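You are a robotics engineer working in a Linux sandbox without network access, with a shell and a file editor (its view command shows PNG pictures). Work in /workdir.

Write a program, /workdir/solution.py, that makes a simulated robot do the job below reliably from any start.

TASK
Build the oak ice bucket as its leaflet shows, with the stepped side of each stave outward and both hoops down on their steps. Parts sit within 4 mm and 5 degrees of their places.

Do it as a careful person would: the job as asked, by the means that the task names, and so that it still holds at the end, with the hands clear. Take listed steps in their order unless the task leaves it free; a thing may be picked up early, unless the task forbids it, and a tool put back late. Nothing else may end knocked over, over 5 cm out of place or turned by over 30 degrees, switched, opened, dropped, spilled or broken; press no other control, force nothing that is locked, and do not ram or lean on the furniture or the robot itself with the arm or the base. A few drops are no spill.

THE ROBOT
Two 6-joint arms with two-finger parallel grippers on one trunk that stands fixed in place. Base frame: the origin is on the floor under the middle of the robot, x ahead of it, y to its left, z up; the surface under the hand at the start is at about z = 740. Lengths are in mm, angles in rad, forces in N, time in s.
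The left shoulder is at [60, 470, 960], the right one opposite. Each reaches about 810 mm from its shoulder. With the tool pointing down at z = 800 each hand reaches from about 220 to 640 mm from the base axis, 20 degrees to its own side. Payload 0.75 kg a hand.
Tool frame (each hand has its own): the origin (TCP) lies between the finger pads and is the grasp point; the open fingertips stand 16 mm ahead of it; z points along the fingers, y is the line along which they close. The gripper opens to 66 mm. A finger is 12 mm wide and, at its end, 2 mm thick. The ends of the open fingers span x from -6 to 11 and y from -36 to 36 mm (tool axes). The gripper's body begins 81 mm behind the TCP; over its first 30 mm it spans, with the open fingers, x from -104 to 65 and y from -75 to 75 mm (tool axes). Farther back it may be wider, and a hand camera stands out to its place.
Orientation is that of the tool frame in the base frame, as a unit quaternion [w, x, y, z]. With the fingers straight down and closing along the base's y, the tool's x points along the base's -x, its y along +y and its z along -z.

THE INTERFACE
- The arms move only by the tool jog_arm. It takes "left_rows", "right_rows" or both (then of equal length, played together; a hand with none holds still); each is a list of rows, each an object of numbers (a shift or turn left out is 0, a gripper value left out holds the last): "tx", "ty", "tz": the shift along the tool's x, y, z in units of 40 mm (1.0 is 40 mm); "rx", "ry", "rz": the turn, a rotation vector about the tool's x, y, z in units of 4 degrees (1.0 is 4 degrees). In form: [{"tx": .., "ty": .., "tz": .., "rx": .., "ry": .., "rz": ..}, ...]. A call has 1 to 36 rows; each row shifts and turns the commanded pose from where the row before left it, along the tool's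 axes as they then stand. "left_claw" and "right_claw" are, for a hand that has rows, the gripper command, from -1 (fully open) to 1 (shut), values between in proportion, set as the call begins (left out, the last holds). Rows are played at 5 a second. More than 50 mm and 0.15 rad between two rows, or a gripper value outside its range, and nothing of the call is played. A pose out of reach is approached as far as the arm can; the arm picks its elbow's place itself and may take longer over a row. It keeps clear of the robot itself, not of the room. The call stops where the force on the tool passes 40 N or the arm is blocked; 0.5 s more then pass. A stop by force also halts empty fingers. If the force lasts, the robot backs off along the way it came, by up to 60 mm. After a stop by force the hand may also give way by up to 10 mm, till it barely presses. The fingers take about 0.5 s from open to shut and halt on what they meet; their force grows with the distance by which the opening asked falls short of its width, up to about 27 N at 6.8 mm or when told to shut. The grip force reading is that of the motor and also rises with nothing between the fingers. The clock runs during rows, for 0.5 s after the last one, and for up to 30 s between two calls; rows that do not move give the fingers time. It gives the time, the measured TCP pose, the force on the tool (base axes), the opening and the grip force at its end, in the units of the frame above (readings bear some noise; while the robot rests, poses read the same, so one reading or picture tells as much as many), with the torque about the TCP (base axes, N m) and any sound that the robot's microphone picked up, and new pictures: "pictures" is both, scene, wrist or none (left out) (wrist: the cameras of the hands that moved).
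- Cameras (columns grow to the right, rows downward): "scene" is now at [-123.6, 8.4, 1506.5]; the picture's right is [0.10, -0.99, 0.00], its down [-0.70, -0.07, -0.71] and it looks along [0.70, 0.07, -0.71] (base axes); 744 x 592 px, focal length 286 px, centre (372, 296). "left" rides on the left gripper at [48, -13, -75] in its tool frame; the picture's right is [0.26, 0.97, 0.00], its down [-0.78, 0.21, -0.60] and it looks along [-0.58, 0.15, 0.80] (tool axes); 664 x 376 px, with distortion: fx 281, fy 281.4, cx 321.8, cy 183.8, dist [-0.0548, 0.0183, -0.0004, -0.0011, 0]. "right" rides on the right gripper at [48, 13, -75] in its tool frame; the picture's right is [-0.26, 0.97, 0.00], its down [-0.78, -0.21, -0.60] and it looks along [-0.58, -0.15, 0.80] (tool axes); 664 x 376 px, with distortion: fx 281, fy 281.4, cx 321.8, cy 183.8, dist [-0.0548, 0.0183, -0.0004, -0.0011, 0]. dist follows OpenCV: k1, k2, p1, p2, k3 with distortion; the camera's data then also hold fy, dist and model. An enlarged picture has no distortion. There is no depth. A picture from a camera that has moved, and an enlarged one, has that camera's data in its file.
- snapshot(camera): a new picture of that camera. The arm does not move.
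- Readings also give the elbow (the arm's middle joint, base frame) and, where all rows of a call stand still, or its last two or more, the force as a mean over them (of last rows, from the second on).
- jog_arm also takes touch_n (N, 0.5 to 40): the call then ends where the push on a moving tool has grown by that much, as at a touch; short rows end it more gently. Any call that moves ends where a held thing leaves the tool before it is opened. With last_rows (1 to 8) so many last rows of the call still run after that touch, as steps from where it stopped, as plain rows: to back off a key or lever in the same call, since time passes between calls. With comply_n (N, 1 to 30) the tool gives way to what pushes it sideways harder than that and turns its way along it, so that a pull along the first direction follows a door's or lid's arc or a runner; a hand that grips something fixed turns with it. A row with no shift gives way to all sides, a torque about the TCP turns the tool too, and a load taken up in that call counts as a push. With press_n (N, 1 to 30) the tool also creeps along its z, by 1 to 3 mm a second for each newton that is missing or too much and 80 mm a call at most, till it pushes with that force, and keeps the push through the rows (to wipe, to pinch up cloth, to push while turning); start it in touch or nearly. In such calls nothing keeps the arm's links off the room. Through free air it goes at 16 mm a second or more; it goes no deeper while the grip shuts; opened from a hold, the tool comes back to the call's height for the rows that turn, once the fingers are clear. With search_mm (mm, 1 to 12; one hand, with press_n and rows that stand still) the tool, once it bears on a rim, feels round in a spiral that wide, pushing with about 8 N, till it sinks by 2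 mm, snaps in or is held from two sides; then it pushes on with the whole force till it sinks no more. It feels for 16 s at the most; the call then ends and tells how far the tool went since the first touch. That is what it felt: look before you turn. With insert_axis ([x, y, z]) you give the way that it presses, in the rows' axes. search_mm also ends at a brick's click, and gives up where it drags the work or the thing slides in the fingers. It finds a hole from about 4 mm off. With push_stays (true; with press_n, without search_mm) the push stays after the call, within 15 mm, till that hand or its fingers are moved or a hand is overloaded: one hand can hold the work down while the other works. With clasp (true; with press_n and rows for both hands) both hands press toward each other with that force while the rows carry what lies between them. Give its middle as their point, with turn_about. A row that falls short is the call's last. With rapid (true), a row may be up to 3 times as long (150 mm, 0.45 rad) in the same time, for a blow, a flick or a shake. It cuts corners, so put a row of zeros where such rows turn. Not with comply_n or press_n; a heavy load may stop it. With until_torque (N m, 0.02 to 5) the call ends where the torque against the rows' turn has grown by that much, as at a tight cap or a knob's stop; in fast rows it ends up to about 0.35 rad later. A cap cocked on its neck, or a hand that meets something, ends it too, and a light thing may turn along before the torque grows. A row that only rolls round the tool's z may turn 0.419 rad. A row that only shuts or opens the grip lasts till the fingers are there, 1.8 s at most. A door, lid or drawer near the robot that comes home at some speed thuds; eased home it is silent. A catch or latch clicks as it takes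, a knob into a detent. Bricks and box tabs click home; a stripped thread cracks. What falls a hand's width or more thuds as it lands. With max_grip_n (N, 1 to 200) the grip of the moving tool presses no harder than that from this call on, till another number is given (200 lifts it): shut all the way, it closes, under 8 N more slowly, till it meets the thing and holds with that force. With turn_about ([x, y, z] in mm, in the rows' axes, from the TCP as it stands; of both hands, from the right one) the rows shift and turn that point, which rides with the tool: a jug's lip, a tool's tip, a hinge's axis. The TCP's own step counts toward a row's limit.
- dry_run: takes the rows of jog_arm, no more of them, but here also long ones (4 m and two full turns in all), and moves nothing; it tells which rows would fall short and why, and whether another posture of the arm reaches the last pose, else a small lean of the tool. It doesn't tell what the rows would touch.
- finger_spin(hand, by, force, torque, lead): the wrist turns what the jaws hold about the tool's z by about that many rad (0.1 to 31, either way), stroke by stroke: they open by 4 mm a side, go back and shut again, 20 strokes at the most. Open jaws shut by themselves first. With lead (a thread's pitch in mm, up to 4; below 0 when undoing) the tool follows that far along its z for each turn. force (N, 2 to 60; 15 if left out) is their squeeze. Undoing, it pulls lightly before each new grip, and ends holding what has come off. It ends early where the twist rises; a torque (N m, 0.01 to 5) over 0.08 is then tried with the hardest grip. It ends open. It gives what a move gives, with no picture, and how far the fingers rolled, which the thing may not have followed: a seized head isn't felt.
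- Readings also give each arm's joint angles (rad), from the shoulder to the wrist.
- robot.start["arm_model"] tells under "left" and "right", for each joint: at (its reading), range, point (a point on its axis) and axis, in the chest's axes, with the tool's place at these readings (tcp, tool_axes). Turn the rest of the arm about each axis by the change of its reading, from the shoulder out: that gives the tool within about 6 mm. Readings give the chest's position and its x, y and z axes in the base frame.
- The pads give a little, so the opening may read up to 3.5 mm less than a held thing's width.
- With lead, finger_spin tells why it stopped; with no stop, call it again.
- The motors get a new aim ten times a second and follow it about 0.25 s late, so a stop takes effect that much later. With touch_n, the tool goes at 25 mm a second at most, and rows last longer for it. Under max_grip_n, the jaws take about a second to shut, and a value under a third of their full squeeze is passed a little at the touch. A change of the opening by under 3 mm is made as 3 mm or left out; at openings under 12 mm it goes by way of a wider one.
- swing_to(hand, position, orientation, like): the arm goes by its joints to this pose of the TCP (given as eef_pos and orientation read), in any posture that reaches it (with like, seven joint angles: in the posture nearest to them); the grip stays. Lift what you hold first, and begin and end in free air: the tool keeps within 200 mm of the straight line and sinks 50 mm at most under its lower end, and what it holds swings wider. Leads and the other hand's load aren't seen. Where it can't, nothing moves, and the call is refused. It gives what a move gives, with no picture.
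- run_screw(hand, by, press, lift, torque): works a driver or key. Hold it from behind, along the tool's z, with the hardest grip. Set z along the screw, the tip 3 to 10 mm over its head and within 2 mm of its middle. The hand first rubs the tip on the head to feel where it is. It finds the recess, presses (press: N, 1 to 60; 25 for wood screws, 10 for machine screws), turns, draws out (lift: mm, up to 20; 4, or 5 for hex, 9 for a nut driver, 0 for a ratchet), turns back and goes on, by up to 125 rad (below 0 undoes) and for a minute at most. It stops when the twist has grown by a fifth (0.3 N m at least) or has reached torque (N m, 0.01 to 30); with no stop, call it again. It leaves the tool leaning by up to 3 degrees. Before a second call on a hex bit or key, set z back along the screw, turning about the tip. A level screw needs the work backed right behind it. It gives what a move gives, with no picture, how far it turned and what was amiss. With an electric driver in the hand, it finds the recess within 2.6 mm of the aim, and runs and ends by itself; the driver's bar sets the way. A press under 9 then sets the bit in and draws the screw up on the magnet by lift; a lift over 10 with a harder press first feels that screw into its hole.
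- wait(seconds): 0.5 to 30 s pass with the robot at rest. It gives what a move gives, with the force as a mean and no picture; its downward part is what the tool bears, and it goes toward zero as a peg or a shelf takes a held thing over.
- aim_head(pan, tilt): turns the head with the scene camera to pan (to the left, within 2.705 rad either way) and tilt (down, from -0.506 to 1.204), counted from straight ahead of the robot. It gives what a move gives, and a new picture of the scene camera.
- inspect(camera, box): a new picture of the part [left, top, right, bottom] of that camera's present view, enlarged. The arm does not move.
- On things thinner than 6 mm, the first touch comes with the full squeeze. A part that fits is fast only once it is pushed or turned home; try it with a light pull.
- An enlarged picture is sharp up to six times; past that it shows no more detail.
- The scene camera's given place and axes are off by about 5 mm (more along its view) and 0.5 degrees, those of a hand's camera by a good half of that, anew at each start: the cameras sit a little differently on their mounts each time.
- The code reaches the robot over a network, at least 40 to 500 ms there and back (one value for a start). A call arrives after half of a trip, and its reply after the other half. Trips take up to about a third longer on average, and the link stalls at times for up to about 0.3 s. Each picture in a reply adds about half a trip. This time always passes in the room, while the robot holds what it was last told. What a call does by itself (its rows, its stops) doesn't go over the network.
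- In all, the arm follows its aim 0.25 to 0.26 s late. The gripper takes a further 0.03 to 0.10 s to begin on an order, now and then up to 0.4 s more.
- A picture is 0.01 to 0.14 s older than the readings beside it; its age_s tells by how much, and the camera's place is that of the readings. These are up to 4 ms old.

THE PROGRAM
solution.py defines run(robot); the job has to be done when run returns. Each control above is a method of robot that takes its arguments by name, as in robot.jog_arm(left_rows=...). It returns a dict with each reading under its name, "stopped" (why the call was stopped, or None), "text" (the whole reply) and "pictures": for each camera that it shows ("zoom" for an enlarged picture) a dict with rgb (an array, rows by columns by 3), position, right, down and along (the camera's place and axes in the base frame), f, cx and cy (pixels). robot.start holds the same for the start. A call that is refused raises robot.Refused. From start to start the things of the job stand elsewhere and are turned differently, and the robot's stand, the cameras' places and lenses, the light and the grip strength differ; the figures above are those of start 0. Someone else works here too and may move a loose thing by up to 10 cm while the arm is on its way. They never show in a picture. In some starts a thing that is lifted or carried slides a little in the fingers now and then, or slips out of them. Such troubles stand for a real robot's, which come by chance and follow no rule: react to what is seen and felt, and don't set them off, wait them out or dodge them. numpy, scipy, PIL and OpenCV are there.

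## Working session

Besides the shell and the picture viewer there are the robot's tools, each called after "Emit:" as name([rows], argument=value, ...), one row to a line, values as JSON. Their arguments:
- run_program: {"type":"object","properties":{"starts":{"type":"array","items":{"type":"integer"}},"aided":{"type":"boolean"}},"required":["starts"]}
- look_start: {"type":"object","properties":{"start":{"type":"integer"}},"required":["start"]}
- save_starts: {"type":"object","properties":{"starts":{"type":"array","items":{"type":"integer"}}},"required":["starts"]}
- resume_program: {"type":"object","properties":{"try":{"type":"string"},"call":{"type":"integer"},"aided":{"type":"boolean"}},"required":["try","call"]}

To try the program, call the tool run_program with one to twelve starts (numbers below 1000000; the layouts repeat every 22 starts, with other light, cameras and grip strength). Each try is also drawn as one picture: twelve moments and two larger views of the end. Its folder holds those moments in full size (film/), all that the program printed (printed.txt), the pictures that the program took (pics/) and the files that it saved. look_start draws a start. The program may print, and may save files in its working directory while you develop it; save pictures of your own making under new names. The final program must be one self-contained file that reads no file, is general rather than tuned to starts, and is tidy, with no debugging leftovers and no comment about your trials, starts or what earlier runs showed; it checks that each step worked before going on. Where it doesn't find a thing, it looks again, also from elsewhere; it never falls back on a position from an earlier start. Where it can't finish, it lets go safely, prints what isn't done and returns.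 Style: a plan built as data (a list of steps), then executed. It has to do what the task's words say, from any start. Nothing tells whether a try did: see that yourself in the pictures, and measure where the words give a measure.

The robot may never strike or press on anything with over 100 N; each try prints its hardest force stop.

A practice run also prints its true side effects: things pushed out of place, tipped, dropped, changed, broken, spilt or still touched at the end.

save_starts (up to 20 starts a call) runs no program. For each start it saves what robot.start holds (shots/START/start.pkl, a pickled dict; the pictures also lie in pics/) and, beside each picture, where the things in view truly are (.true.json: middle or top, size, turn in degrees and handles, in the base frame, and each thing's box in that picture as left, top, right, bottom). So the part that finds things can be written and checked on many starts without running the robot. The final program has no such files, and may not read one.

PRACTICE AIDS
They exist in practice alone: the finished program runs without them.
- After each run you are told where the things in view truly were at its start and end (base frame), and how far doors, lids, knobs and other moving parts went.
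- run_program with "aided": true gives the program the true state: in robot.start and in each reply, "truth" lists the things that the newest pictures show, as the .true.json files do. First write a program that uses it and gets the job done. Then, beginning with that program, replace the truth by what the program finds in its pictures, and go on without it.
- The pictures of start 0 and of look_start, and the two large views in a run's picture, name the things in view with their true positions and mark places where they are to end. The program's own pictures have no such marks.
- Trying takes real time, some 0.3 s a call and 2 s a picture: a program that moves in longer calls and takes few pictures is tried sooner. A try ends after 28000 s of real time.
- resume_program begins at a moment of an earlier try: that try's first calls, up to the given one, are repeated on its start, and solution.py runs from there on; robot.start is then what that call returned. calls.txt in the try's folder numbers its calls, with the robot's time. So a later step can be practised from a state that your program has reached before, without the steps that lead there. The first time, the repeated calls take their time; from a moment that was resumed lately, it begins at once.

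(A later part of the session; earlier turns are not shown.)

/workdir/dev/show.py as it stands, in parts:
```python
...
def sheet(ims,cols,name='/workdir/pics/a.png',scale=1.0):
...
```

```bash
cd /workdir; cat dev/vis.py; cat dev/det.py
```

```text
from kin import *
BINS=16
def edge_kernel(angle,across,along=2.6,r=7):
    y,x=np.mgrid[-r:r+1,-r:r+1]; n=x*np.cos(angle)+y*np.sin(angle); t=y*np.cos(angle)-x*np.sin(angle)
    k=n*np.exp(-0.5*(n/across)**2-0.5*(t/along)**2)
    return (k/(k*n).sum()).astype(np.float32)
class View:
    """A picture without distortion, reduced to its sharp edges."""
    def __init__(s,pic,pose=None,mask=None):
        s.rgb=pic['rgb']; s.h,s.w=s.rgb.shape[:2]; s.f=pic['f']; s.c=np.array([pic['cx'],pic['cy']])-0.5
        s.pose=cam_pose(pic) if pose is None else pose
        s.hidden=np.zeros((s.h,s.w),bool) if mask is None else mask
        g=np.sqrt(s.rgb.astype(np.float32)@np.float32([.35,.5,.15])+12)
        best=np.zeros_like(g); idx=np.zeros(g.shape,np.int8); R=[]
        for k in range(BINS):
            R.append(cv2.filter2D(g,-1,edge_kernel(k*np.pi/BINS,0.8)))
        R=np.array(R); noise=1.48*np.median(np.abs(R[2::4,::3,::3])); A=np.abs(R); k=A.argmax(0); M=A.max(0)
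        y,x=np.nonzero(M>2.0*noise); ok=(x>4)&(x<s.w-5)&(y>4)&(y<s.h-5); x,y=x[ok],y[ok]; k=k[y,x]
        a,b,c=A[k-1,y,x],M[y,x],A[(k+1)%BINS,y,x]
        ang=(k+0.5*(a-c)/np.minimum(a-2*b+c,-1e-9))*np.pi/BINS; nx,ny=np.cos(ang),np.sin(ang); sign=np.sign(R[k,y,x])
        def side(d):
            u,v=x+d*nx,y+d*ny; i,j=v.astype(int),u.astype(int); u,v=u-j,v-i
            return sign*((R[k,i,j]*(1-u)+R[k,i,j+1]*u)*(1-v)+(R[k,i+1,j]*(1-u)+R[k,i+1,j+1]*u)*v)
        a,c=side(-1),side(1); ok=(b>=a)&(b>c)
        x,y,k,a,b,c,ang,nx,ny,sign=(t[ok] for t in (x,y,k,a,b,c,ang,nx,ny,sign))
        off=0.5*(a-c)/np.minimum(a-2*b+c,-1e-9)
        lo,hi=side(-2.2),side(2.2); sharp=b-np.maximum(0,0.5*(np.minimum(lo,b)+np.minimum(hi,b)))
        halo=np.minimum(lo,hi)<-3.5*b
        for d in (-3,3): halo|=sign*R[k,np.rint(y+d*nx).astype(int),np.rint(x-d*ny).astype(int)]<0.25*b
        t=sharp/np.hypot(2.6*noise,0.07); w=t**3/(1+t**3)*~halo*~s.hidden[y,x]
        ok=w>0.22; s.noise=noise
        s.xy=np.c_[x+off*nx,y+off*ny][ok].astype(np.float32); s.ang=ang[ok]%np.pi; s.wt=w[ok].astype(np.float32); s.pix=np.c_[x,y][ok]
        s.nrm=np.c_[nx,ny][ok].astype(np.float32); s.contrast=b[ok]
        s.near=np.zeros((BINS,s.h,s.w),np.int32); s.density=np.zeros((BINS,s.h//4+1,s.w//4+1),np.float32)
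        for k in range(BINS):
            d=np.abs((s.ang*BINS/np.pi-k+BINS/2)%BINS-BINS/2); i=np.nonzero((d<1.25)&(s.wt>0.35))[0]
            if not len(i): continue
            im=np.ones((s.h,s.w),np.uint8); im[s.pix[i,1],s.pix[i,0]]=0
            _,lab=cv2.distanceTransformWithLabels(im,cv2.DIST_L2,3,labelType=cv2.DIST_LABEL_PIXEL)
            s.near[k]=np.r_[0,i][lab]
            np.add.at(s.density[k],(s.pix[i,1]//4,s.pix[i,0]//4),s.wt[i]/16); s.density[k]=cv2.GaussianBlur(s.density[k],(0,0),2.5)
    def project(s,P):
        X=tf(inv(s.pose),P); return X[...,:2]/X[...,2:]*s.f+s.c
    def rays(s,uv):
        d=np.concatenate([(np.asarray(uv)-s.c)/s.f,np.ones(np.shape(uv)[:-1]+(1,))],-1)@s.pose[:3,:3].T
        return d/np.linalg.norm(d,axis=-1,keepdims=True)
    def on_plane(s,uv,z):
        d=s.rays(uv); return s.pose[:3,3]+d*((z-s.pose[2,3])/d[...,2])[...,None]
class Shape:
    """Edge samples of a solid, with a table of the directions from which each is seen."""
    def __init__(s,lines,hulls,step=4.0,thin=0):
        from scipy.spatial import ConvexHull
        P,D,L,N,I=[],[],[],[],[]
        for j,(pts,normal) in enumerate(lines):
            for a,b in zip(np.array(pts[:-1],float),np.array(pts[1:],float)):
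                l=np.linalg.norm(b-a); n=max(1,round(l/step))
                for i in range(n): P.append(a+(b-a)*(i+.5)/n); D.append((b-a)/l); L.append(l/n); N.append(normal); I.append(j)
        s.P,s.D,s.L=(np.float32(t) for t in (P,D,L)); s.line=np.array(I); s.hulls=[np.array(h,float) for h in hulls]
        az,el=np.meshgrid((np.arange(72)+.5)*np.pi/36-np.pi,(np.arange(60)+.5)*np.pi/60,indexing='ij')
        dirs=np.float32(np.stack([np.cos(az)*np.sin(el),np.sin(az)*np.sin(el),np.cos(el)],-1).reshape(-1,3))
        s.seen=np.ones((len(dirs),len(P)),bool)
        for h in s.hulls:
            E=np.unique(ConvexHull(h).equations.round(5),axis=0).astype(np.float32)
            t0=np.full(s.seen.shape,0.3,np.float32); t1=np.full(s.seen.shape,1e4,np.float32)
            for e in E:
                k=(dirs@e[:3])[:,None]; k=np.where(np.abs(k)<1e-5,1e-5,k); t=-(s.P@e[:3]+e[3]+0.12)/k
                t0=np.where(k<0,np.maximum(t0,t),t0); t1=np.where(k>0,np.minimum(t1,t),t1)
            s.seen&=t0>=t1
        for i,n in enumerate(N):
            if n is not None:
                c=dirs@np.float32(n[:3]); s.seen[:,i]&=(c>n[3])&(c<n[4])
        s.seen=s.seen.astype(np.float32)
        if thin:
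            d=s.P[:,None]-s.P; along=np.abs((d*s.D).sum(2)); i,j=np.nonzero((np.abs(s.D@s.D.T)>.9)&(along<.75*step)&(np.linalg.norm(d,axis=2)<40)&(np.linalg.norm(np.cross(d,s.D),axis=2)>.3))
            n=np.cross(s.D[i],d[i,j]); gap=np.abs(dirs@n.T)/np.sqrt(np.maximum(1-(dirs@s.D[i].T)**2,1e-3))
            near=s.seen[:,j]*np.exp(-(gap/thin)**2)*np.minimum(1,(s.L[j]+s.L[i])/2/(along[i,j]+.5*step)*.7)
            s.seen/=1+near@(i[:,None]==np.arange(len(P))).astype(np.float32)
    def visible(s,eye):
        d=eye[...,None,:]-s.P; a=np.arctan2(d[...,1],d[...,0]); e=np.arctan2(np.hypot(d[...,0],d[...,1]),d[...,2])
        return s.seen[np.minimum((a+np.pi)*(36/np.pi),71).astype(int)*60+np.minimum(e*(60/np.pi),59).astype(int),np.arange(len(s.P))]
def box_lines(x,y,z):
    c=[[x[0],y[0]],[x[1],y[0]],[x[1],y[1]],[x[0],y[1]],[x[0],y[0]]]
    return [([p+[h] for p in c],None) for h in z]+[([p+[z[0]],p+[z[1]]],None) for p in c[:4]]
def box_hull(x,y,z): return [[a,b,c] for a in x for b in y for c in z]
G=dict(rs=62.,ri=58.95,r0=71.9,r1=69.,r2=66.,ha=14.7,z0=-48.2,z1=-30.1,z1b=-30.1,z2=29.9,z2b=29.9,z3=58.,ch=2.5,tw=8.75,t0=-3.25,t1=3.25,ztip=-62.,ztop=62.)
def stave_parts(g):
    def pt(r,t,z): a=t*np.radians(g['ha']); return [r*np.sin(a),r*np.cos(a)-g['rs'],z]
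    arc=lambda r,z:[pt(r,t,z) for t in np.linspace(-1,1,5)]
    flat=lambda z:[pt(g['ri'],t,z) for t in (-1,1)]
    prof=[(g['r0'],g['z0']),(g['r0'],g['z1']),(g['r1'],g['z1b']),(g['r1'],g['z2']),(g['r2'],g['z2b']),(g['r2'],g['z3']),(g['r2']-g['ch'],g['ztop'])]
    back=[(g['ri'],g['ztop']),(g['ri'],g['z0'])]
    lines=[(arc(*p),None) for p in prof]+[(flat(z),None) for _,z in back]+[(flat(g[z]),(0,-1,0,.2,2)) for z in ('z1b','z2b')]+[([pt(r,t,z) for r,z in prof+back+prof[:1]],None) for t in (-1,1)]
    for t in (-.67,-.33,0,.33,.67):
        a=t*np.radians(g['ha'])
        lines+=[([pt(prof[i][0],t,prof[i][1]),pt(prof[i][0],t,prof[i+1][1])],(np.sin(a),np.cos(a),0,-.043,.043)) for i in (0,2,4)]
    ten=((-g['tw'],g['tw']),(g['t0'],g['t1']),(g['ztip'],g['z0']))
    lines+=box_lines(*ten); hulls=[box_hull(*ten)]
    for n in (0,2,4):
        sec=[(prof[n][0],g['z0'])]+prof[n+1:n+3]; hulls.append(sum((arc(*p) for p in sec),[])+flat(g['z0'])+flat(sec[-1][1]))
    return lines,hulls
def match(view,shape,T,sub=slice(None)):
    """For poses T (n,4,4): each sample's place in the camera, picture normal, weight and its nearest like edge."""
    M=(inv(view.pose)@T).astype(np.float32); Rt=M[:,:3,:3].transpose(0,2,1)
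    arm=shape.P@Rt; X=arm+M[:,None,:3,3]; D=shape.D@Rt; iz=1/np.maximum(X[...,2],10); u=X[...,0]*iz; v=X[...,1]*iz
    du=D[...,0]-u*D[...,2]; dv=D[...,1]-v*D[...,2]; l=np.hypot(du,dv)+1e-6; nx,ny=-dv/l,du/l
    px=u*view.f+np.float32(view.c[0]); py=v*view.f+np.float32(view.c[1])
    i=np.clip(py+.5,0,view.h-1).astype(int); j=np.clip(px+.5,0,view.w-1).astype(int)
    vis=shape.visible(-(Rt@M[:,:3,3:])[...,0]); inside=(i>5)&(i<view.h-6)&(j>5)&(j<view.w-6)&~view.hidden[i,j]
    k=np.rint(np.arctan2(ny,nx)*(BINS/np.pi)).astype(int)%BINS; e=view.near[k,i,j]
    dx=view.xy[e,0]-px; dy=view.xy[e,1]-py; r=dx*nx+dy*ny; t=np.abs(dy*nx-dx*ny)
    return dict(arm=arm,u=u,v=v,iz=iz,nx=nx,ny=ny,r=r,d2=r*r+np.maximum(t-1.5,0)**2*0.5,w=vis*inside*shape.L*np.minimum(l,1),vis=vis>0,e=e,k=k,i=i,j=j,px=px,py=py,M=M)
def jacobian(view,m):
    g=np.stack([m['nx'],m['ny'],-(m['nx']*m['u']+m['ny']*m['v'])],-1)*(view.f*m['iz'])[...,None]
    R=view.pose[:3,:3].T.astype(np.float32)
    return np.concatenate([g@R,np.cross(m['arm'],g)@R],-1)
def nudge(T,x):
    T=T.copy(); T[...,:3,3]+=x[...,:3]; T[...,:3,:3]=Rot.from_rotvec(x[...,3:]).as_matrix()@T[...,:3,:3]; return T
def refine(views,shape,T,sigmas,damp=(6,6,6,.15,.15,.15)):
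    for sg in sigmas:
        H=np.diag(1/np.square(damp))+np.zeros((len(T),6,6)); b=np.zeros((len(T),6))
        for v in views:
            m=match(v,shape,T); s2=np.maximum((sg*v.f*m['iz'])**2,0.6)
            w=m['w']*v.wt[m['e']]/s2/(1+m['d2']/s2)**2*0.1; J=jacobian(v,m); Jw=(J*w[...,None]).transpose(0,2,1)
            H+=Jw@J; b+=(Jw@m['r'][...,None])[...,0]
        T=nudge(T,np.linalg.solve(H,b[...,None])[...,0])
    return T
def score(view,shape,T,sg):
    m=match(view,shape,T); s=np.maximum(sg*view.f*m['iz'],0.7)
    hit=view.wt[m['e']]*np.exp(-0.5*m['d2']/s/s); bg=np.minimum(view.density[m['k'],m['i']//4,m['j']//4]*2.5*s+0.06,1)
    return (m['w']*np.log(0.45+0.55*hit/bg)).sum(-1)
def draw(view,items,scale=1):
    im=cv2.resize(view.rgb,None,fx=scale,fy=scale,interpolation=cv2.INTER_CUBIC)
    for n,(shape,T) in enumerate(items):
        m=match(view,shape,T[None]); col=[(0,255,0),(0,255,255),(255,0,255),(255,255,255),(0,90,255),(255,0,0)][n%6]
        for x,y,nx,ny,w in zip(m['px'][0],m['py'][0],m['nx'][0],m['ny'][0],m['w'][0]):
            if w>0: cv2.line(im,tuple(np.int32((np.array([x-ny,y+nx])+.5)*scale*8-4)),tuple(np.int32((np.array([x+ny,y-nx])+.5)*scale*8-4)),col,1,cv2.LINE_AA,3)
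    return im
def edges_img(v):
    im=np.zeros((v.h,v.w),np.uint8); im[v.pix[:,1],v.pix[:,0]]=v.wt*255; return im

B=dict(rt=73.5,rb=76.,rs=62.,sw=9.25,st=3.65,hb=-16.,h0=-26.)
def circle(r,z,n=48): return [[r*np.cos(a),r*np.sin(a),z] for a in np.linspace(0,2*np.pi,n+1)]
def bottom_parts(g):
    lines=[(circle(g['rt'],0),None),(circle(g['rb'],g['hb']),None),(circle(g['rb'],g['h0']),None),(circle(g['rt'],g['hb']),None)]
    for k in range(12): lines.append((np.array(box_lines((g['rs']-g['st'],g['rs']+g['st']),(-g['sw'],g['sw']),(0,0))[0][0])@Rz(k*np.pi/6).T,None))
    return lines,[circle(g['rt'],0)+circle(g['rt'],g['h0']),circle(g['rb'],g['hb'])+circle(g['rb'],g['h0'])]
def climb(views,shape,T,rng,spread,n=60,rounds=3,sg=0.4):
    for r in range(rounds):
        C=nudge(np.repeat(T[None],n,0),rng.normal(size=(n,6))*spread*np.linspace(0,1,n)[:,None]); C=refine(views,shape,C,(2,1.2,.8,.5,.4,.3))
        s=sum(score(v,shape,C,sg) for v in views); T=C[s.argmax()]
    return T,s.max()
from vis import *
STAVE=Shape(*stave_parts(G),thin=1.3); 
def coarse_parts(g):
    lines,hulls=stave_parts(g); out=[]
    for pts,n in lines:
        if len(pts)==5 and abs(pts[0][2]-pts[2][2])<1e-6 and not np.allclose(pts[0],pts[-1]): pts=pts[::2]
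        out+=[([a,b],n) for a,b in zip(pts[:-1],pts[1:]) if np.linalg.norm(np.subtract(a,b))>6]
    return out,hulls
ROUGH=Shape(*coarse_parts(G),step=13.,thin=2.5)
def templates():
    out=[]
    for beta in np.radians([0,14,25,33,40,46,52,57,62,67,-14,-25,-33,-40,-46,-52,-57,-62,-67]):
        for rho in np.arange(16)*np.pi/8:
            R=Ry(np.pi/2-beta)@Rz(rho); P=ROUGH.P@R.T; D=ROUGH.D@R.T; w=ROUGH.visible(R[2]*1e4)*ROUGH.L*np.hypot(D[:,0],D[:,1]); i=np.nonzero(w>2)[0]
            mid=np.abs(ROUGH.P[:,2])<20
            for j in (np.argmin(np.where(mid,P[:,1],99)),np.argmax(np.where(mid,P[:,1],-99))):
                A=frame(R,-R@[*ROUGH.P[j,:2],0])
                out.append((beta,A,np.float32(np.c_[tf(A,ROUGH.P[i]),np.ones(len(i))].T),np.rint(np.arctan2(D[i,1],D[i,0])*BINS/np.pi).astype(np.int32),np.float32(w[i])))
    return out
TEMPLATES=templates()
def odds_maps(view,sg):
    out=np.zeros((BINS,view.h//2+1,view.w//2+1),np.float32); y,x=np.mgrid[0:view.h:2,0:view.w:2]
    for k in range(BINS):
        e=view.near[k,::2,::2]; hit=view.wt[e]*np.exp(-0.5*((view.xy[e,0]-x)**2+(view.xy[e,1]-y)**2)/sg**2)
        bg=cv2.GaussianBlur(hit,(0,0),2.5*sg); out[k,:e.shape[0],:e.shape[1]]=np.log(0.45+0.55*hit/(bg*.8+0.15))*~view.hidden[::2,::2]
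    out[:,[0,-1]]=out[:,:,[0,-1]]=-0.2
    return out
def anchors(view,px,keep):
    """Points on long straight edges, a few millimetres apart."""
    t=np.c_[-view.nrm[:,1],view.nrm[:,0]]; k=np.rint(view.ang*BINS/np.pi).astype(int)%BINS; q=np.zeros(len(t)); d=np.zeros(t.shape)
    for s in np.linspace(-10,10,8)*px:
        p=view.xy+t*s; e=view.near[k,np.clip(p[:,1]+.5,0,view.h-1).astype(int),np.clip(p[:,0]+.5,0,view.w-1).astype(int)]
        w=view.wt[e]*(np.linalg.norm(view.xy[e]-p,axis=1)<1+.08*abs(s)); q+=w/8; d+=(w*s)[:,None]*(view.xy[e]-view.xy)
    i=np.nonzero((q>0.6)&keep)[0]; i=i[np.argsort(-q[i])]; cell=np.c_[view.xy[i]//(4*px),k[i]//4].astype(int)
    i=i[np.unique(cell,axis=0,return_index=True)[1]]
    return view.xy[i],d[i]/np.linalg.norm(d[i],axis=1)[:,None]
def seeds(view,keep,count=1500,table=740):
    mid=view.on_plane(view.xy[keep].mean(0),table+25); px=view.f/((mid-view.pose[:3,3])@view.pose[:3,2])
    xy,t=anchors(view,px,keep); xy=np.r_[xy,xy]; t=np.r_[t,-t]; maps=odds_maps(view,1.7*px); _,H,W=maps.shape; flat=np.concatenate([maps]*3).ravel()
    ez=-view.rays(xy); ex=view.rays(xy+t)+ez; ex-=ez*(ex*ez).sum(1)[:,None]; ex/=np.linalg.norm(ex,axis=1)[:,None]
    F=np.tile(np.eye(4),(len(xy),1,1)); F[:,:3,:3]=np.stack([ex,np.cross(ez,ex),ez],-1)
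    k0=np.rint(np.arctan2(t[:,0],-t[:,1])*BINS/np.pi).astype(np.int32)%BINS+BINS
    Kp=np.array([[view.f/2,0,view.c[0]/2+.5],[0,view.f/2,view.c[1]/2+.5],[0,0,1]])@inv(view.pose)[:3]
    found=[]
    for beta in sorted({tp[0] for tp in TEMPLATES}):
        up=np.cos(beta)*ex[:,2]+np.sin(beta)*ez[:,2]; i=np.nonzero((np.abs(up)<0.55)|(up>0.88))[0]
        if not len(i): continue
        Fi=F[i]; Fi[:,:3,3]=view.on_plane(xy[i],table+18+52*np.abs(up[i])); Q=np.float32(Kp@Fi).transpose(1,0,2).reshape(-1,4)
        group=[tp for tp in TEMPLATES if tp[0]==beta]; S=[]
        for _,A,P,k,w in group:
            x,y,z=(Q@P).reshape(3,len(i),-1)
            idx=np.clip(y/z,0,H-1).astype(np.int32)*W+np.clip(x/z,0,W-1).astype(np.int32)+(k0[i,None]*(H*W)-k*(H*W))
            S.append(flat.take(idx,mode='clip')@w)
        S=np.array(S); j=S.argmax(0); found.append((S.max(0)-25*np.minimum(np.abs(up[i]),1-np.abs(up[i])),Fi@np.array([tp[1] for tp in group])[j]))
    s=np.concatenate([f[0] for f in found]); T=np.concatenate([f[1] for f in found]); o=np.argsort(-s)[:count*12]; T=T[o]
    cell=np.unique(view.project(T[:,:3,3])//(25*px),axis=0,return_inverse=True)[1].ravel(); rank=np.zeros(len(T),int); seen={}
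    for n,c in enumerate(cell): rank[n]=seen[c]=seen.get(c,-1)+1
    return T[rank<25][:count]
def distinct(view,T,s,count,mm=4,rad=0.25):
    o=np.argsort(-s); T=T[o]; d=T[:,:3,3]-view.pose[:3,3]; p=d/np.linalg.norm(d,axis=1)[:,None]*np.linalg.norm(d,axis=1).mean(); out=[]; alive=np.ones(len(T),bool)
    while alive.any() and len(out)<count:
        i=alive.argmax(); out.append(i); alive&=(np.linalg.norm(p-p[i],axis=1)>mm)|(np.linalg.norm(T[:,:3,:3]-T[i,:3,:3],axis=(1,2))>rad*1.41)
    return T[out],s[o][out]
def outline(view,T,shape=None):
    im=np.zeros((view.h,view.w),np.uint8)
    for h in (shape or STAVE).hulls: cv2.fillConvexPoly(im,np.int32(cv2.convexHull(np.float32(view.project(tf(T,h))))*8),1,shift=3)
    return im
def clutter(view,T):
    """Length of sharp edge that crosses each stave's face and is not its own."""
    m=match(view,STAVE,T); out=np.zeros(len(T))
    for n in range(len(T)):
        px=view.f*m['iz'][n].mean(); pts=np.c_[m['px'][n],m['py'][n]]; lo,hi=pts.min(0),pts.max(0)
        i=np.nonzero((view.xy>lo).all(1)&(view.xy<hi).all(1))[0]
        body=STAVE.P[:,2]>G['z0']-1; hull=cv2.convexHull(np.float32(pts[body]))[:,0]; d=np.roll(hull,-1,0)-hull; d/=np.linalg.norm(d,axis=1)[:,None]+1e-9
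        i=i[(((view.xy[i,None]-hull)*np.c_[-d[:,1],d[:,0]]).sum(2)>2.5*px).all(1)]
        v=m['vis'][n]; q=view.xy[i,None]-pts[v]; a=q[...,0]*m['nx'][n,v]+q[...,1]*m['ny'][n,v]; b=q[...,0]*m['ny'][n,v]-q[...,1]*m['nx'][n,v]
        i=i[~((np.abs(a)<1+.8*px)&(np.abs(b)<3*px+1)).any(1)]
        axis=unit(np.diff(view.project(tf(T[n],[[0,0,0],[0,0,9]])),axis=0)[0]); grain=np.abs(view.nrm[i]@axis)<.15
        c=view.contrast[i]/np.where(grain,.55,.2); out[n]=(view.wt[i]*c*c/(1+c*c)).sum()/px
    return out
def detect(view,keep=None,rng=np.random.default_rng(0)):
    keep=np.ones(len(view.xy),bool) if keep is None else keep
    T=seeds(view,keep); T=refine([view],ROUGH,T,(2.5,1.8,1.2,.9,.7)); T,s=distinct(view,T,score(view,ROUGH,T,.8),250)
    T=refine([view],STAVE,T,(1,.7,.5)); s=score(view,STAVE,T,.5)-clutter(view,T); T,s=distinct(view,T,s,40,12,.7)
    out=[]
    for t in T:
        C=np.repeat(t[None],14,0); ray=unit(t[:3,3]-view.pose[:3,3]); x=rng.normal(size=(14,6))*[1,1,1,.04,.04,.04]; x[:,:3]+=ray*rng.normal(size=(14,1))*15; x[:,3:]+=t[:3,2]*rng.normal(size=(14,1))*.15; x[0]=0
        C=refine([view],STAVE,nudge(C,x),(1.5,1,.7,.5,.4)); s=score(view,STAVE,C,.4); c=C[s.argmax()]; k=clutter(view,c[None])[0]; out.append((s.max()-k,k,c))
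    out.sort(key=lambda o:-o[0]); res=[]; masks=[]
    for s,k,T in out:
        m=outline(view,T)
        if all((m&q).sum()<.5*min(m.sum(),q.sum()) for q in masks): res.append((s,k,T)); masks.append(m)
    return res
def desc(T): return '%s yaw %4d tilt %3d ny %.2f'%(T[:3,3].round(),np.degrees(np.arctan2(T[1,0],T[0,0])),np.degrees(np.arccos(T[2,2])),T[2,1])
if __name__=='__main__':
    from show import *
    import pickle,time
    out=[]
    for s,i in ((1,3),(2,3),(1,4),(0,5)):
        L=pickle.load(open(f'../runs/005_start{s}/log.pkl','rb')); v=View(L[i]['pic']); t=time.time()
        P=v.on_plane(v.xy,760); c=L[0]['truth'][0]['centre']; keep=(P[:,0]>220)&(P[:,0]<780)&(np.hypot(P[:,0]-c[0],P[:,1]-c[1])>85)
        R=detect(v,keep); print(time.time()-t,[(int(r[0]),int(r[1])) for r in R])
        im=draw(v,[(STAVE,r[2]) for r in R if r[0]>60])
        for r in R:
            if r[0]>60: cv2.putText(im,str(int(r[0])),tuple(np.int32(v.project(r[2][:3,3]))-[12,0]),0,.4,(0,0,0),1)
        out.append(im)
    sheet(out,2); im=cv2.imread('/workdir/pics/a.png'); cv2.imwrite('/workdir/pics/a.png',im[:970])
```

```bash
cd /workdir; cat solution.py; cat dev/geom.py; cat dev/show.py; cat dev/cal3.py
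```

```text
import sys,pickle,time; sys.path.insert(0,'/workdir/dev')
from kin import *
def boxof(p,P,pad=0):
    u=project(p,P); H,W=p['rgb'].shape[:2]; a=u.min(0)-pad; b=u.max(0)+pad
    return [max(0,a[0]),max(0,a[1]),min(W,b[0]),min(H,b[1])]
def cube(c,r,z0,z1): return np.array([[c[0]+r*np.cos(a),c[1]+r*np.sin(a),z] for a in np.arange(8)*np.pi/4 for z in (z0,z1)])
def run(robot):
    b=Bot(robot); t0=time.time(); rng=np.random.default_rng(int(robot.start['left_eef_pos'][0]*10))
    down=np.diag([-1.,1,-1])
    b.swing(left=frame(down,[300,520,1100]),right=frame(down,[300,-560,1100]))
    r=robot.aim_head(pan=0.1,tilt=0.8); sc=r['pictures']['scene']; T=r['truth']
    b.log.append(dict(cam='scene',pic=sc,truth=T,tag='wide'))
    c=[np.array(t['centre']) for t in T if t['name']=='bucket bottom'][0]
    b.zoom('scene',boxof(sc,cube(c,110,740,770)),tag='bottom')
    b.zoom('scene',boxof(sc,cube([480,c[1]+240,760],290,740,790)),tag='pile')
    def look(h,target,tag,rad=170):
        while True:
            l=rng.uniform(0,1.0); a=rng.uniform(-3.2,3.2); dist=rng.uniform(230,400)
            eye=target+dist*np.array([-np.sin(l)*np.cos(a),-np.sin(l)*np.sin(a),np.cos(l)]); a2=rng.uniform(-3.2,3.2)
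            P=aim(h,eye,target,[np.cos(a2),np.sin(a2),0],16); qs=[q for q in ik(h,P) if abs(q[3])<1.55 and q[2]>0.4 and abs(q[4])>0.2 and abs(q[5])<2.6]
            if qs and P[2,3]>940 and P[0,3]<540 and P[2,2]<-.1:
                path=b.jpath(h,P)
                if min(p[2,3] for p in path)>925 and max(p[0,3] for p in path)<560: break
        b.swing(**{h:P}); rad=min(200,105*281/dist*1.3)
        b.zoom(h,[322-rad,max(0,100-rad*.566),322+rad,max(0,100-rad*.566)+2*rad*376/664],tag=tag,target=target)
        return P,rad
    for h in SIDE:
        for i in range(22): P,rad=look(h,c+[0,0,13],'cal')
        q=min(ik(h,P),key=lambda q:abs(q[3]))
        for sg in (1,-1,1,-1):
            b.play({h:[fk(h,q+sg*.02),fk(h,q+sg*.04),fk(h,q+sg*.04),fk(h,q+sg*.02),P]})
            b.zoom(h,[322-rad,max(0,100-rad*.566),322+rad,max(0,100-rad*.566)+2*rad*376/664],tag='lash',sg=sg)
        b.swing(**{h:frame(down,[300,540*SIDE[h],1100])})
    eye=sc['position']
    for R in (Ry(-.65)@down,Ry(-.65)@down@Rz(np.pi/2)):
        R=Rz(-.45)@R; P=frame(R,[400,-250,1010]); b.swing(right=P); b.zoom('scene',boxof(sc,tf(P,[[x,y,z] for x in(-110,110) for y in(-110,110) for z in(-190,30)])),tag='hand')
    R=Rz(0.9)@Ry(-.4)@down; u=np.array([np.cos(.9),np.sin(.9),0])
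    b.swing(right=frame(R,c-u*0+[0,0,90]),kw=dict(right_claw=1))
    b.go(right=frame(R,c+[0,0,10]),step=10,kw=dict(touch_n=8)); print(b.r['text'])
    P=pose(b.r,'right'); P[2,3]-=5; b.go(right=P)
    for i in range(4):
        P[:3,3]+=[-20,0,0]; b.go(right=P,step=5); print(b.r['right_eef_pos'],b.r['right_force'])
    P[2,3]+=80; b.go(right=P)
    pickle.dump(b.log,open('log.pkl','wb')); print(time.time()-t0)
from vis import *; from show import *
import pickle,time
def ends(lines): return np.array([[a,b] for pts,_ in lines for a,b in zip(pts[:-1],pts[1:])],float)
def samples(lines,counts):
    E=ends(lines); return np.concatenate([a+(b-a)*((np.arange(n)+.5)/n)[:,None] for (a,b),n in zip(E,counts)])
def fit_params(parts,g,free,obs,iters=6,sig=(1,.7,.5,.4,.3,.3)):
    g=dict(g)
    for it in range(iters):
        lines,hulls=parts(g); S=Shape(lines,hulls); E=ends(lines); counts=[max(1,round(np.linalg.norm(b-a)/4)) for a,b in E]
        dP=np.array([(samples(parts({**g,k:g[k]+.01})[0],counts)-samples(lines,counts))/.01 for k in free])
        H=np.eye(len(free))*0.5; b=np.zeros(len(free))
        for o in obs:
            v,T=o; T=refine([v],S,T[None],(sig[it],)*4); o[1]=T[0]; m=match(v,S,T); J=jacobian(v,m)[0]
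            s2=np.maximum((sig[it]*v.f*m['iz'][0])**2,.6); w=m['w'][0]*v.wt[m['e'][0]]/s2/(1+m['d2'][0]/s2)**2*.1
            Jp=np.einsum('ni,kni->nk',J[:,:3]@T[0,:3,:3],dP); A=np.linalg.solve(J.T@(J*w[:,None])+np.eye(6)*1e-3,J.T@(Jp*w[:,None])); Jp=Jp-J@A
            H+=Jp.T@(Jp*w[:,None]); b+=Jp.T@(w*m['r'][0])
        x=np.linalg.solve(H,b)
        for k,d in zip(free,x): g[k]+=d*1.3
        print({k:round(float(g[k]),2) for k in free})
    print('sd',np.sqrt(np.diag(np.linalg.inv(H))))
    return g,S
def slots_pose(v,T0,rs=63.):
    g=cv2.GaussianBlur(v.rgb.astype(np.float32).mean(2),(0,0),1); px=v.f/np.linalg.norm(T0[:3,3]-v.pose[:3,3])
    k=int(11*px)|1; bg=cv2.morphologyEx(g,cv2.MORPH_CLOSE,np.ones((k,k))); n,lab,st,c=cv2.connectedComponentsWithStats((g<0.62*bg).astype(np.uint8))
    c=c[(st[:,4]>40*px*px)&(st[:,4]<190*px*px)]; P=v.on_plane(c,T0[2,3])[:,:2]; best=(0,None)
    for i in range(len(P)):
        for j in range(len(P)):
            d=P[j]-P[i]; l=np.linalg.norm(d)
            if 80<l<115:
                C=(P[i]+P[j])/2+np.array([-d[1],d[0]])/l*np.sqrt(rs*rs-l*l/4); s=np.exp(-((np.linalg.norm(P-C,axis=1)-rs)/5)**2)
                if s.sum()>best[0]: best=(s.sum(),C,s>.2)
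    _,C,ok=best; a=np.arctan2(*(P[ok]-C).T[::-1]); a0=np.angle(np.exp(12j*a).sum())/12; yaw=np.arctan2(T0[1,0],T0[0,0]); a0+=np.round((yaw-a0)/(np.pi/6))*np.pi/6
    k=np.round((a-a0)/(np.pi/6))*np.pi/6; T=frame(Rz(a0),[*C,T0[2,3]]); M=inv(v.pose)@T
    _,rv,tv=cv2.solvePnP(np.c_[rs*np.cos(k),rs*np.sin(k),0*k],c[ok],np.array([[v.f,0,v.c[0]],[0,v.f,v.c[1]],[0,0,1]]),None,rotvec(M[:3,:3]).reshape(3,1).copy(),M[:3,3].reshape(3,1).copy(),True)
    return v.pose@frame(rot(rv.ravel()),tv.ravel())
def true_bottom(l):
    t=[t for t in l['truth'] if t['name']=='bucket bottom'][0]; return frame(Rz(np.radians(t['yaw'])),t['centre'][:2]+[766])
if __name__=='__main__':
    rng=np.random.default_rng(0); S=Shape(*bottom_parts(B)); obs=[]; meta=[]
    for s in range(4):
        for l in pickle.load(open(f'../runs/005_start{s}/log.pkl','rb')):
            if l['tag'] in('cal','bottom'):
                v=View(l['pic']); T0=true_bottom(l); T=slots_pose(v,T0); T,sc=climb([v],S,T,rng,np.array([2,2,2,.02,.02,.01]),30,2); obs.append([v,T]); meta.append((s,l,T0,sc))
    g,S=fit_params(bottom_parts,B,['rt','rs','sw','st','hb','h0'],obs)
    for (v,T),(s,l,T0,sc) in zip(obs,meta):
        C=T0@inv(T)@v.pose; h=l['cam']
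        if h=='scene': print(s,h,int(sc),T[:3,3]-T0[:3,3],np.degrees(rotvec(T[:3,:3]@T0[:3,:3].T)))
        else:
            P=pose(l['r'],h); Pt=T0@inv(T)@P
            print(s,h,int(sc),'tcp err',Pt[:3,3]-P[:3,3],'rot',np.degrees(rotvec(Pt[:3,:3]@P[:3,:3].T)),'q',joints(l['r'],h),'dq',np.degrees(min(ik(h,Pt) or [np.zeros(6)],key=lambda q:abs(q[3]))-joints(l['r'],h)))
    sheet([draw(obs[i][0],[(S,obs[i][1])]) for i in (1,5)],2)
import cv2,numpy as np
def sheet(ims,cols,name='/workdir/pics/a.png',scale=1.0):
    H=max(i.shape[0] for i in ims); W=max(i.shape[1] for i in ims)
    rows=-(-len(ims)//cols); S=np.zeros((rows*H,cols*W,3),np.uint8)
    for k,i in enumerate(ims):
        if i.ndim==2: i=np.dstack([i]*3)
        S[k//cols*H:k//cols*H+i.shape[0],k%cols*W:k%cols*W+i.shape[1]]=i[:,:,::-1]
    if scale!=1: S=cv2.resize(S,None,fx=scale,fy=scale,interpolation=cv2.INTER_AREA if scale<1 else cv2.INTER_CUBIC)
    cv2.imwrite(name,S)
from kin import *
import pickle
from scipy.optimize import least_squares
D=pickle.load(open('cal.pkl','rb'))
def grav(h,q):
    T,P,A=fk(h,q,True); m=[(0.8,(P[1]+P[2])/2,2),(0.7,(P[2]+P[3])/2,3),(0.8,T[:3,3]-120*T[:3,2]-12*T[:3,0],6)]
    return np.array([sum(np.cross(c-P[j],[0,0,-9.81e-3*w])@A[j] for w,c,n in m if j<n) for j in range(6)])
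near=lambda h,P,q0:min(ik(h,P),key=lambda q:np.abs(q-q0).sum())
for (s,h),L in D.items():
    M0=np.mean([inv(fk(h,l['q']))@l['C'] for l in L],0); M0[:3,:3]=Rot.from_matrix(M0[:3,:3]).as_matrix()
    print(s,h,'sd C vs fk(q)',np.std([(inv(fk(h,l['q']))@l['C'])[:3,3] for l in L],0),'P vs fk(q)',np.std([(inv(fk(h,l['q']))@l['P'])[:3,3] for l in L],0),np.mean([l['P'][:3,3]-fk(h,l['q'])[:3,3] for l in L],0))
    for name in ('C','P','q'):
        Q=[{'C':near(h,l['C']@inv(M0),l['q']),'P':near(h,l['P'],l['q']),'q':l['q']}[name] for l in L]
        def res(x,prior=True):
            r=[]
            for l,q in zip(L,Q):
                C=fk(h,q+x[:6])@M0@frame(rot(x[9:12]),x[6:9]); W=frame(None,[408,8,766]); Ct=W@frame(Rz(x[15]),x[12:15])@inv(W)@l['Ct']
                E=inv(W)@C@inv(Ct)@W; r.append(np.r_[E[:3,3],np.degrees(rotvec(E[:3,:3]))*2])
            return np.r_[np.ravel(r),x/np.r_[[.06]*6,[3]*3,[.006]*3,.4,.4,.4,.006]*.5] if prior else np.array(r)
        x=least_squares(res,np.zeros(16),x_scale=np.r_[[.01]*6,[1]*3,[.01]*3,1,1,1,.01],loss='soft_l1').x; r=res(x,False)
        print('  ',name,'mad',1.48*np.median(abs(r),0)/[1,1,1,2,2,2],'off',np.degrees(x[:6]),'mount',(M0@frame(None,x[6:9]))[:3,3])
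for s in (9,13):
    L=[l for l in pickle.load(open(f'../runs/006_start{s}/log.pkl','rb')) if l['tag'] in ('cal',)]
    for h in SIDE:
        K=[l for l in L if l['cam']==h]; q=np.array([joints(l['r'],h) for l in K]); c=np.array([near(h,l['cmd'][h],a) for l,a in zip(K,q)]); g=np.array([grav(h,a) for a in q])[1:]
        e=np.degrees(c-q)[1:]; d=np.diff(c,axis=0)
        print(s,h)
        for j in range(6):
            ok=abs(d[:,j])>.04; sg=np.sign(d[ok,j]); A=np.c_[sg*0+1,sg,g[ok,j]-g[ok,j].mean(),sg*(abs(g[ok,j])-abs(g[ok,j]).mean())][:,:4 if j else 2]; w=np.linalg.lstsq(A,e[ok,j],rcond=None)[0]
            print('    j',j,'bias,lag,/g,lag/g',w,'res %.2f'%(e[ok,j]-A@w).std())
```

View /workdir/start0/pics/000_scene.png

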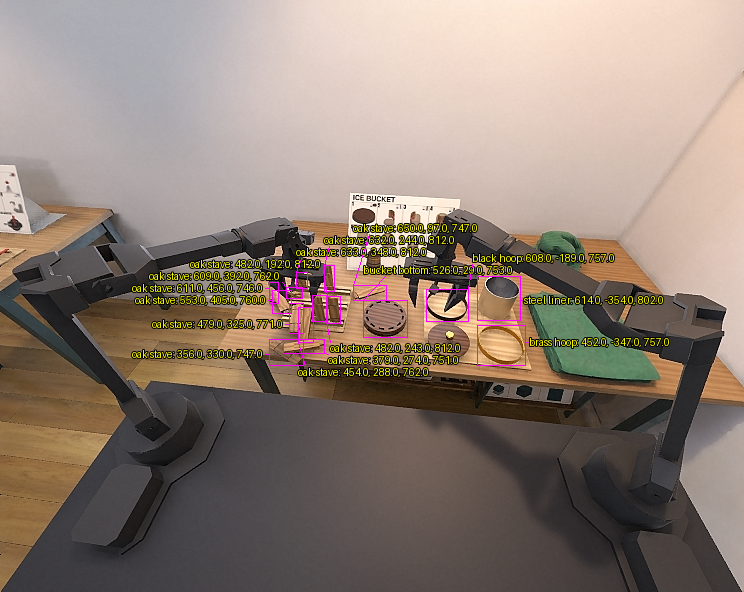

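```bash
cd /workdir; ls runs/006_start9 runs/006_start9/* | head -80; python -c "
import pickle,sys
sys.path.insert(0,'dev')
from show import *
L=pickle.load(open('runs/006_start9/log.pkl','rb'))
print([l['tag'] for l in L])
for t in L[0]['truth']: print(t)
sheet([l['pic']['rgb'] for l in L if l['tag'] in('hand','pile','bottom')],2)
"
```

```text
runs/006_start9/calls.txt
runs/006_start9/film.png
runs/006_start9/log.pkl
runs/006_start9/printed.txt
runs/006_start9/solution.py

runs/006_start9:
calls.txt
film
film.png
log.pkl
pics
printed.txt
solution.py

runs/006_start9/film:
00_0s.png
01_17s.png
02_29s.png
03_45s.png
04_69s.png
05_91s.png
06_103s.png
07_125s.png
08_152s.png
09_187s.png
10_210s.png
11_245s.png

runs/006_start9/pics:
000_left.json
000_left.png
000_right.json
000_right.png
000_scene.json
000_scene.png
002_scene.json
002_scene.png
003_zoom.json
003_zoom.png
004_zoom.json
004_zoom.png
006_zoom.json
006_zoom.png
009_zoom.json
009_zoom.png
011_zoom.json
011_zoom.png
014_zoom.json
014_zoom.png
016_zoom.json
016_zoom.png
019_zoom.json
019_zoom.png
022_zoom.json
022_zoom.png
025_zoom.json
025_zoom.png
028_zoom.json
028_zoom.png
031_zoom.json
031_zoom.png
034_zoom.json
034_zoom.png
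036_zoom.json
036_zoom.png
038_zoom.json
038_zoom.png
041_zoom.json
041_zoom.png
043_zoom.json
043_zoom.png
046_zoom.json
046_zoom.png
048_zoom.json
048_zoom.png
050_zoom.json
050_zoom.png
053_zoom.json
053_zoom.png
['wide', 'bottom', 'pile', 'cal', 'cal', 'cal', 'cal', 'cal', 'cal', 'cal', 'cal', 'cal', 'cal', 'cal', 'cal', 'cal', 'cal', 'cal', 'cal', 'cal', 'cal', 'cal', 'cal', 'cal', 'cal', 'lash', 'lash', 'lash', 'lash', 'cal', 'cal', 'cal', 'cal', 'cal', 'cal', 'cal', 'cal', 'cal', 'cal', 'cal', 'cal', 'cal', 'cal', 'cal', 'cal', 'cal', 'cal', 'cal', 'cal', 'cal', 'cal', 'lash', 'lash', 'lash', 'lash', 'hand', 'hand']
{'name': 'bucket bottom', 'centre': [408.0, 8.0, 753.0], 'size': [152.0, 152.0, 26.0], 'yaw': 99.0, 'tilt': 0, 'foot_top_z': [740.0, 766.0]}
{'name': 'oak stave', 'centre': [573.0, 364.0, 765.0], 'size': [36.0, 15.0, 124.0], 'yaw': -74.0, 'tilt': 105, 'foot_top_z': [740.0, 790.0]}
{'name': 'oak stave', 'centre': [454.0, 263.0, 781.0], 'size': [36.0, 15.0, 124.0], 'yaw': -104.0, 'tilt': 62, 'foot_top_z': [746.0, 817.0]}
{'name': 'oak stave', 'centre': [467.0, 187.0, 771.0], 'size': [36.0, 15.0, 124.0], 'yaw': -90.0, 'tilt': 90, 'foot_top_z': [764.0, 779.0]}
{'name': 'oak stave', 'centre': [378.0, 271.0, 769.0], 'size': [36.0, 15.0, 124.0], 'yaw': 56.0, 'tilt': 85, 'foot_top_z': [755.0, 783.0]}
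{'name': 'oak stave', 'centre': [621.0, 287.0, 751.0], 'size': [36.0, 15.0, 124.0], 'yaw': -99.0, 'tilt': 93, 'foot_top_z': [740.0, 762.0]}
{'name': 'oak stave', 'centre': [421.0, 365.0, 753.0], 'size': [36.0, 15.0, 124.0], 'yaw': -178.0, 'tilt': 94, 'foot_top_z': [741.0, 766.0]}
{'name': 'oak stave', 'centre': [481.0, 457.0, 747.0], 'size': [36.0, 15.0, 124.0], 'yaw': -20.0, 'tilt': 90, 'foot_top_z': [740.0, 755.0]}
{'name': 'oak stave', 'centre': [339.0, 157.0, 749.0], 'size': [36.0, 15.0, 124.0], 'yaw': 13.0, 'tilt': 93, 'foot_top_z': [733.0, 764.0]}
{'name': 'oak stave', 'centre': [517.0, 232.0, 808.0], 'size': [36.0, 15.0, 124.0], 'yaw': 83.0, 'tilt': 18, 'foot_top_z': [745.0, 870.0]}
{'name': 'oak stave', 'centre': [295.0, 272.0, 751.0], 'size': [36.0, 15.0, 124.0], 'yaw': 78.0, 'tilt': 93, 'foot_top_z': [739.0, 762.0]}
{'name': 'oak stave', 'centre': [535.0, 244.0, 812.0], 'size': [36.0, 15.0, 124.0], 'yaw': -90.0, 'tilt': 3, 'foot_top_z': [750.0, 875.0]}
{'name': 'oak stave', 'centre': [580.0, 164.0, 750.0], 'size': [36.0, 15.0, 124.0], 'yaw': -28.0, 'tilt': 93, 'foot_top_z': [733.0, 767.0]}
{'name': 'black hoop', 'centre': [520.0, -184.0, 757.0], 'size': [145.0, 145.0, 18.0], 'yaw': -88.0, 'tilt': 0, 'foot_top_z': [748.0, 766.0]}
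{'name': 'brass hoop', 'centre': [371.0, -349.0, 757.0], 'size': [139.0, 139.0, 18.0], 'yaw': -88.0, 'tilt': 0, 'foot_top_z': [748.0, 766.0]}
{'name': 'steel liner', 'centre': [533.0, -348.0, 802.0], 'size': [110.0, 110.0, 108.0], 'yaw': -88.0, 'tilt': 0, 'foot_top_z': [748.0, 856.0]}
```

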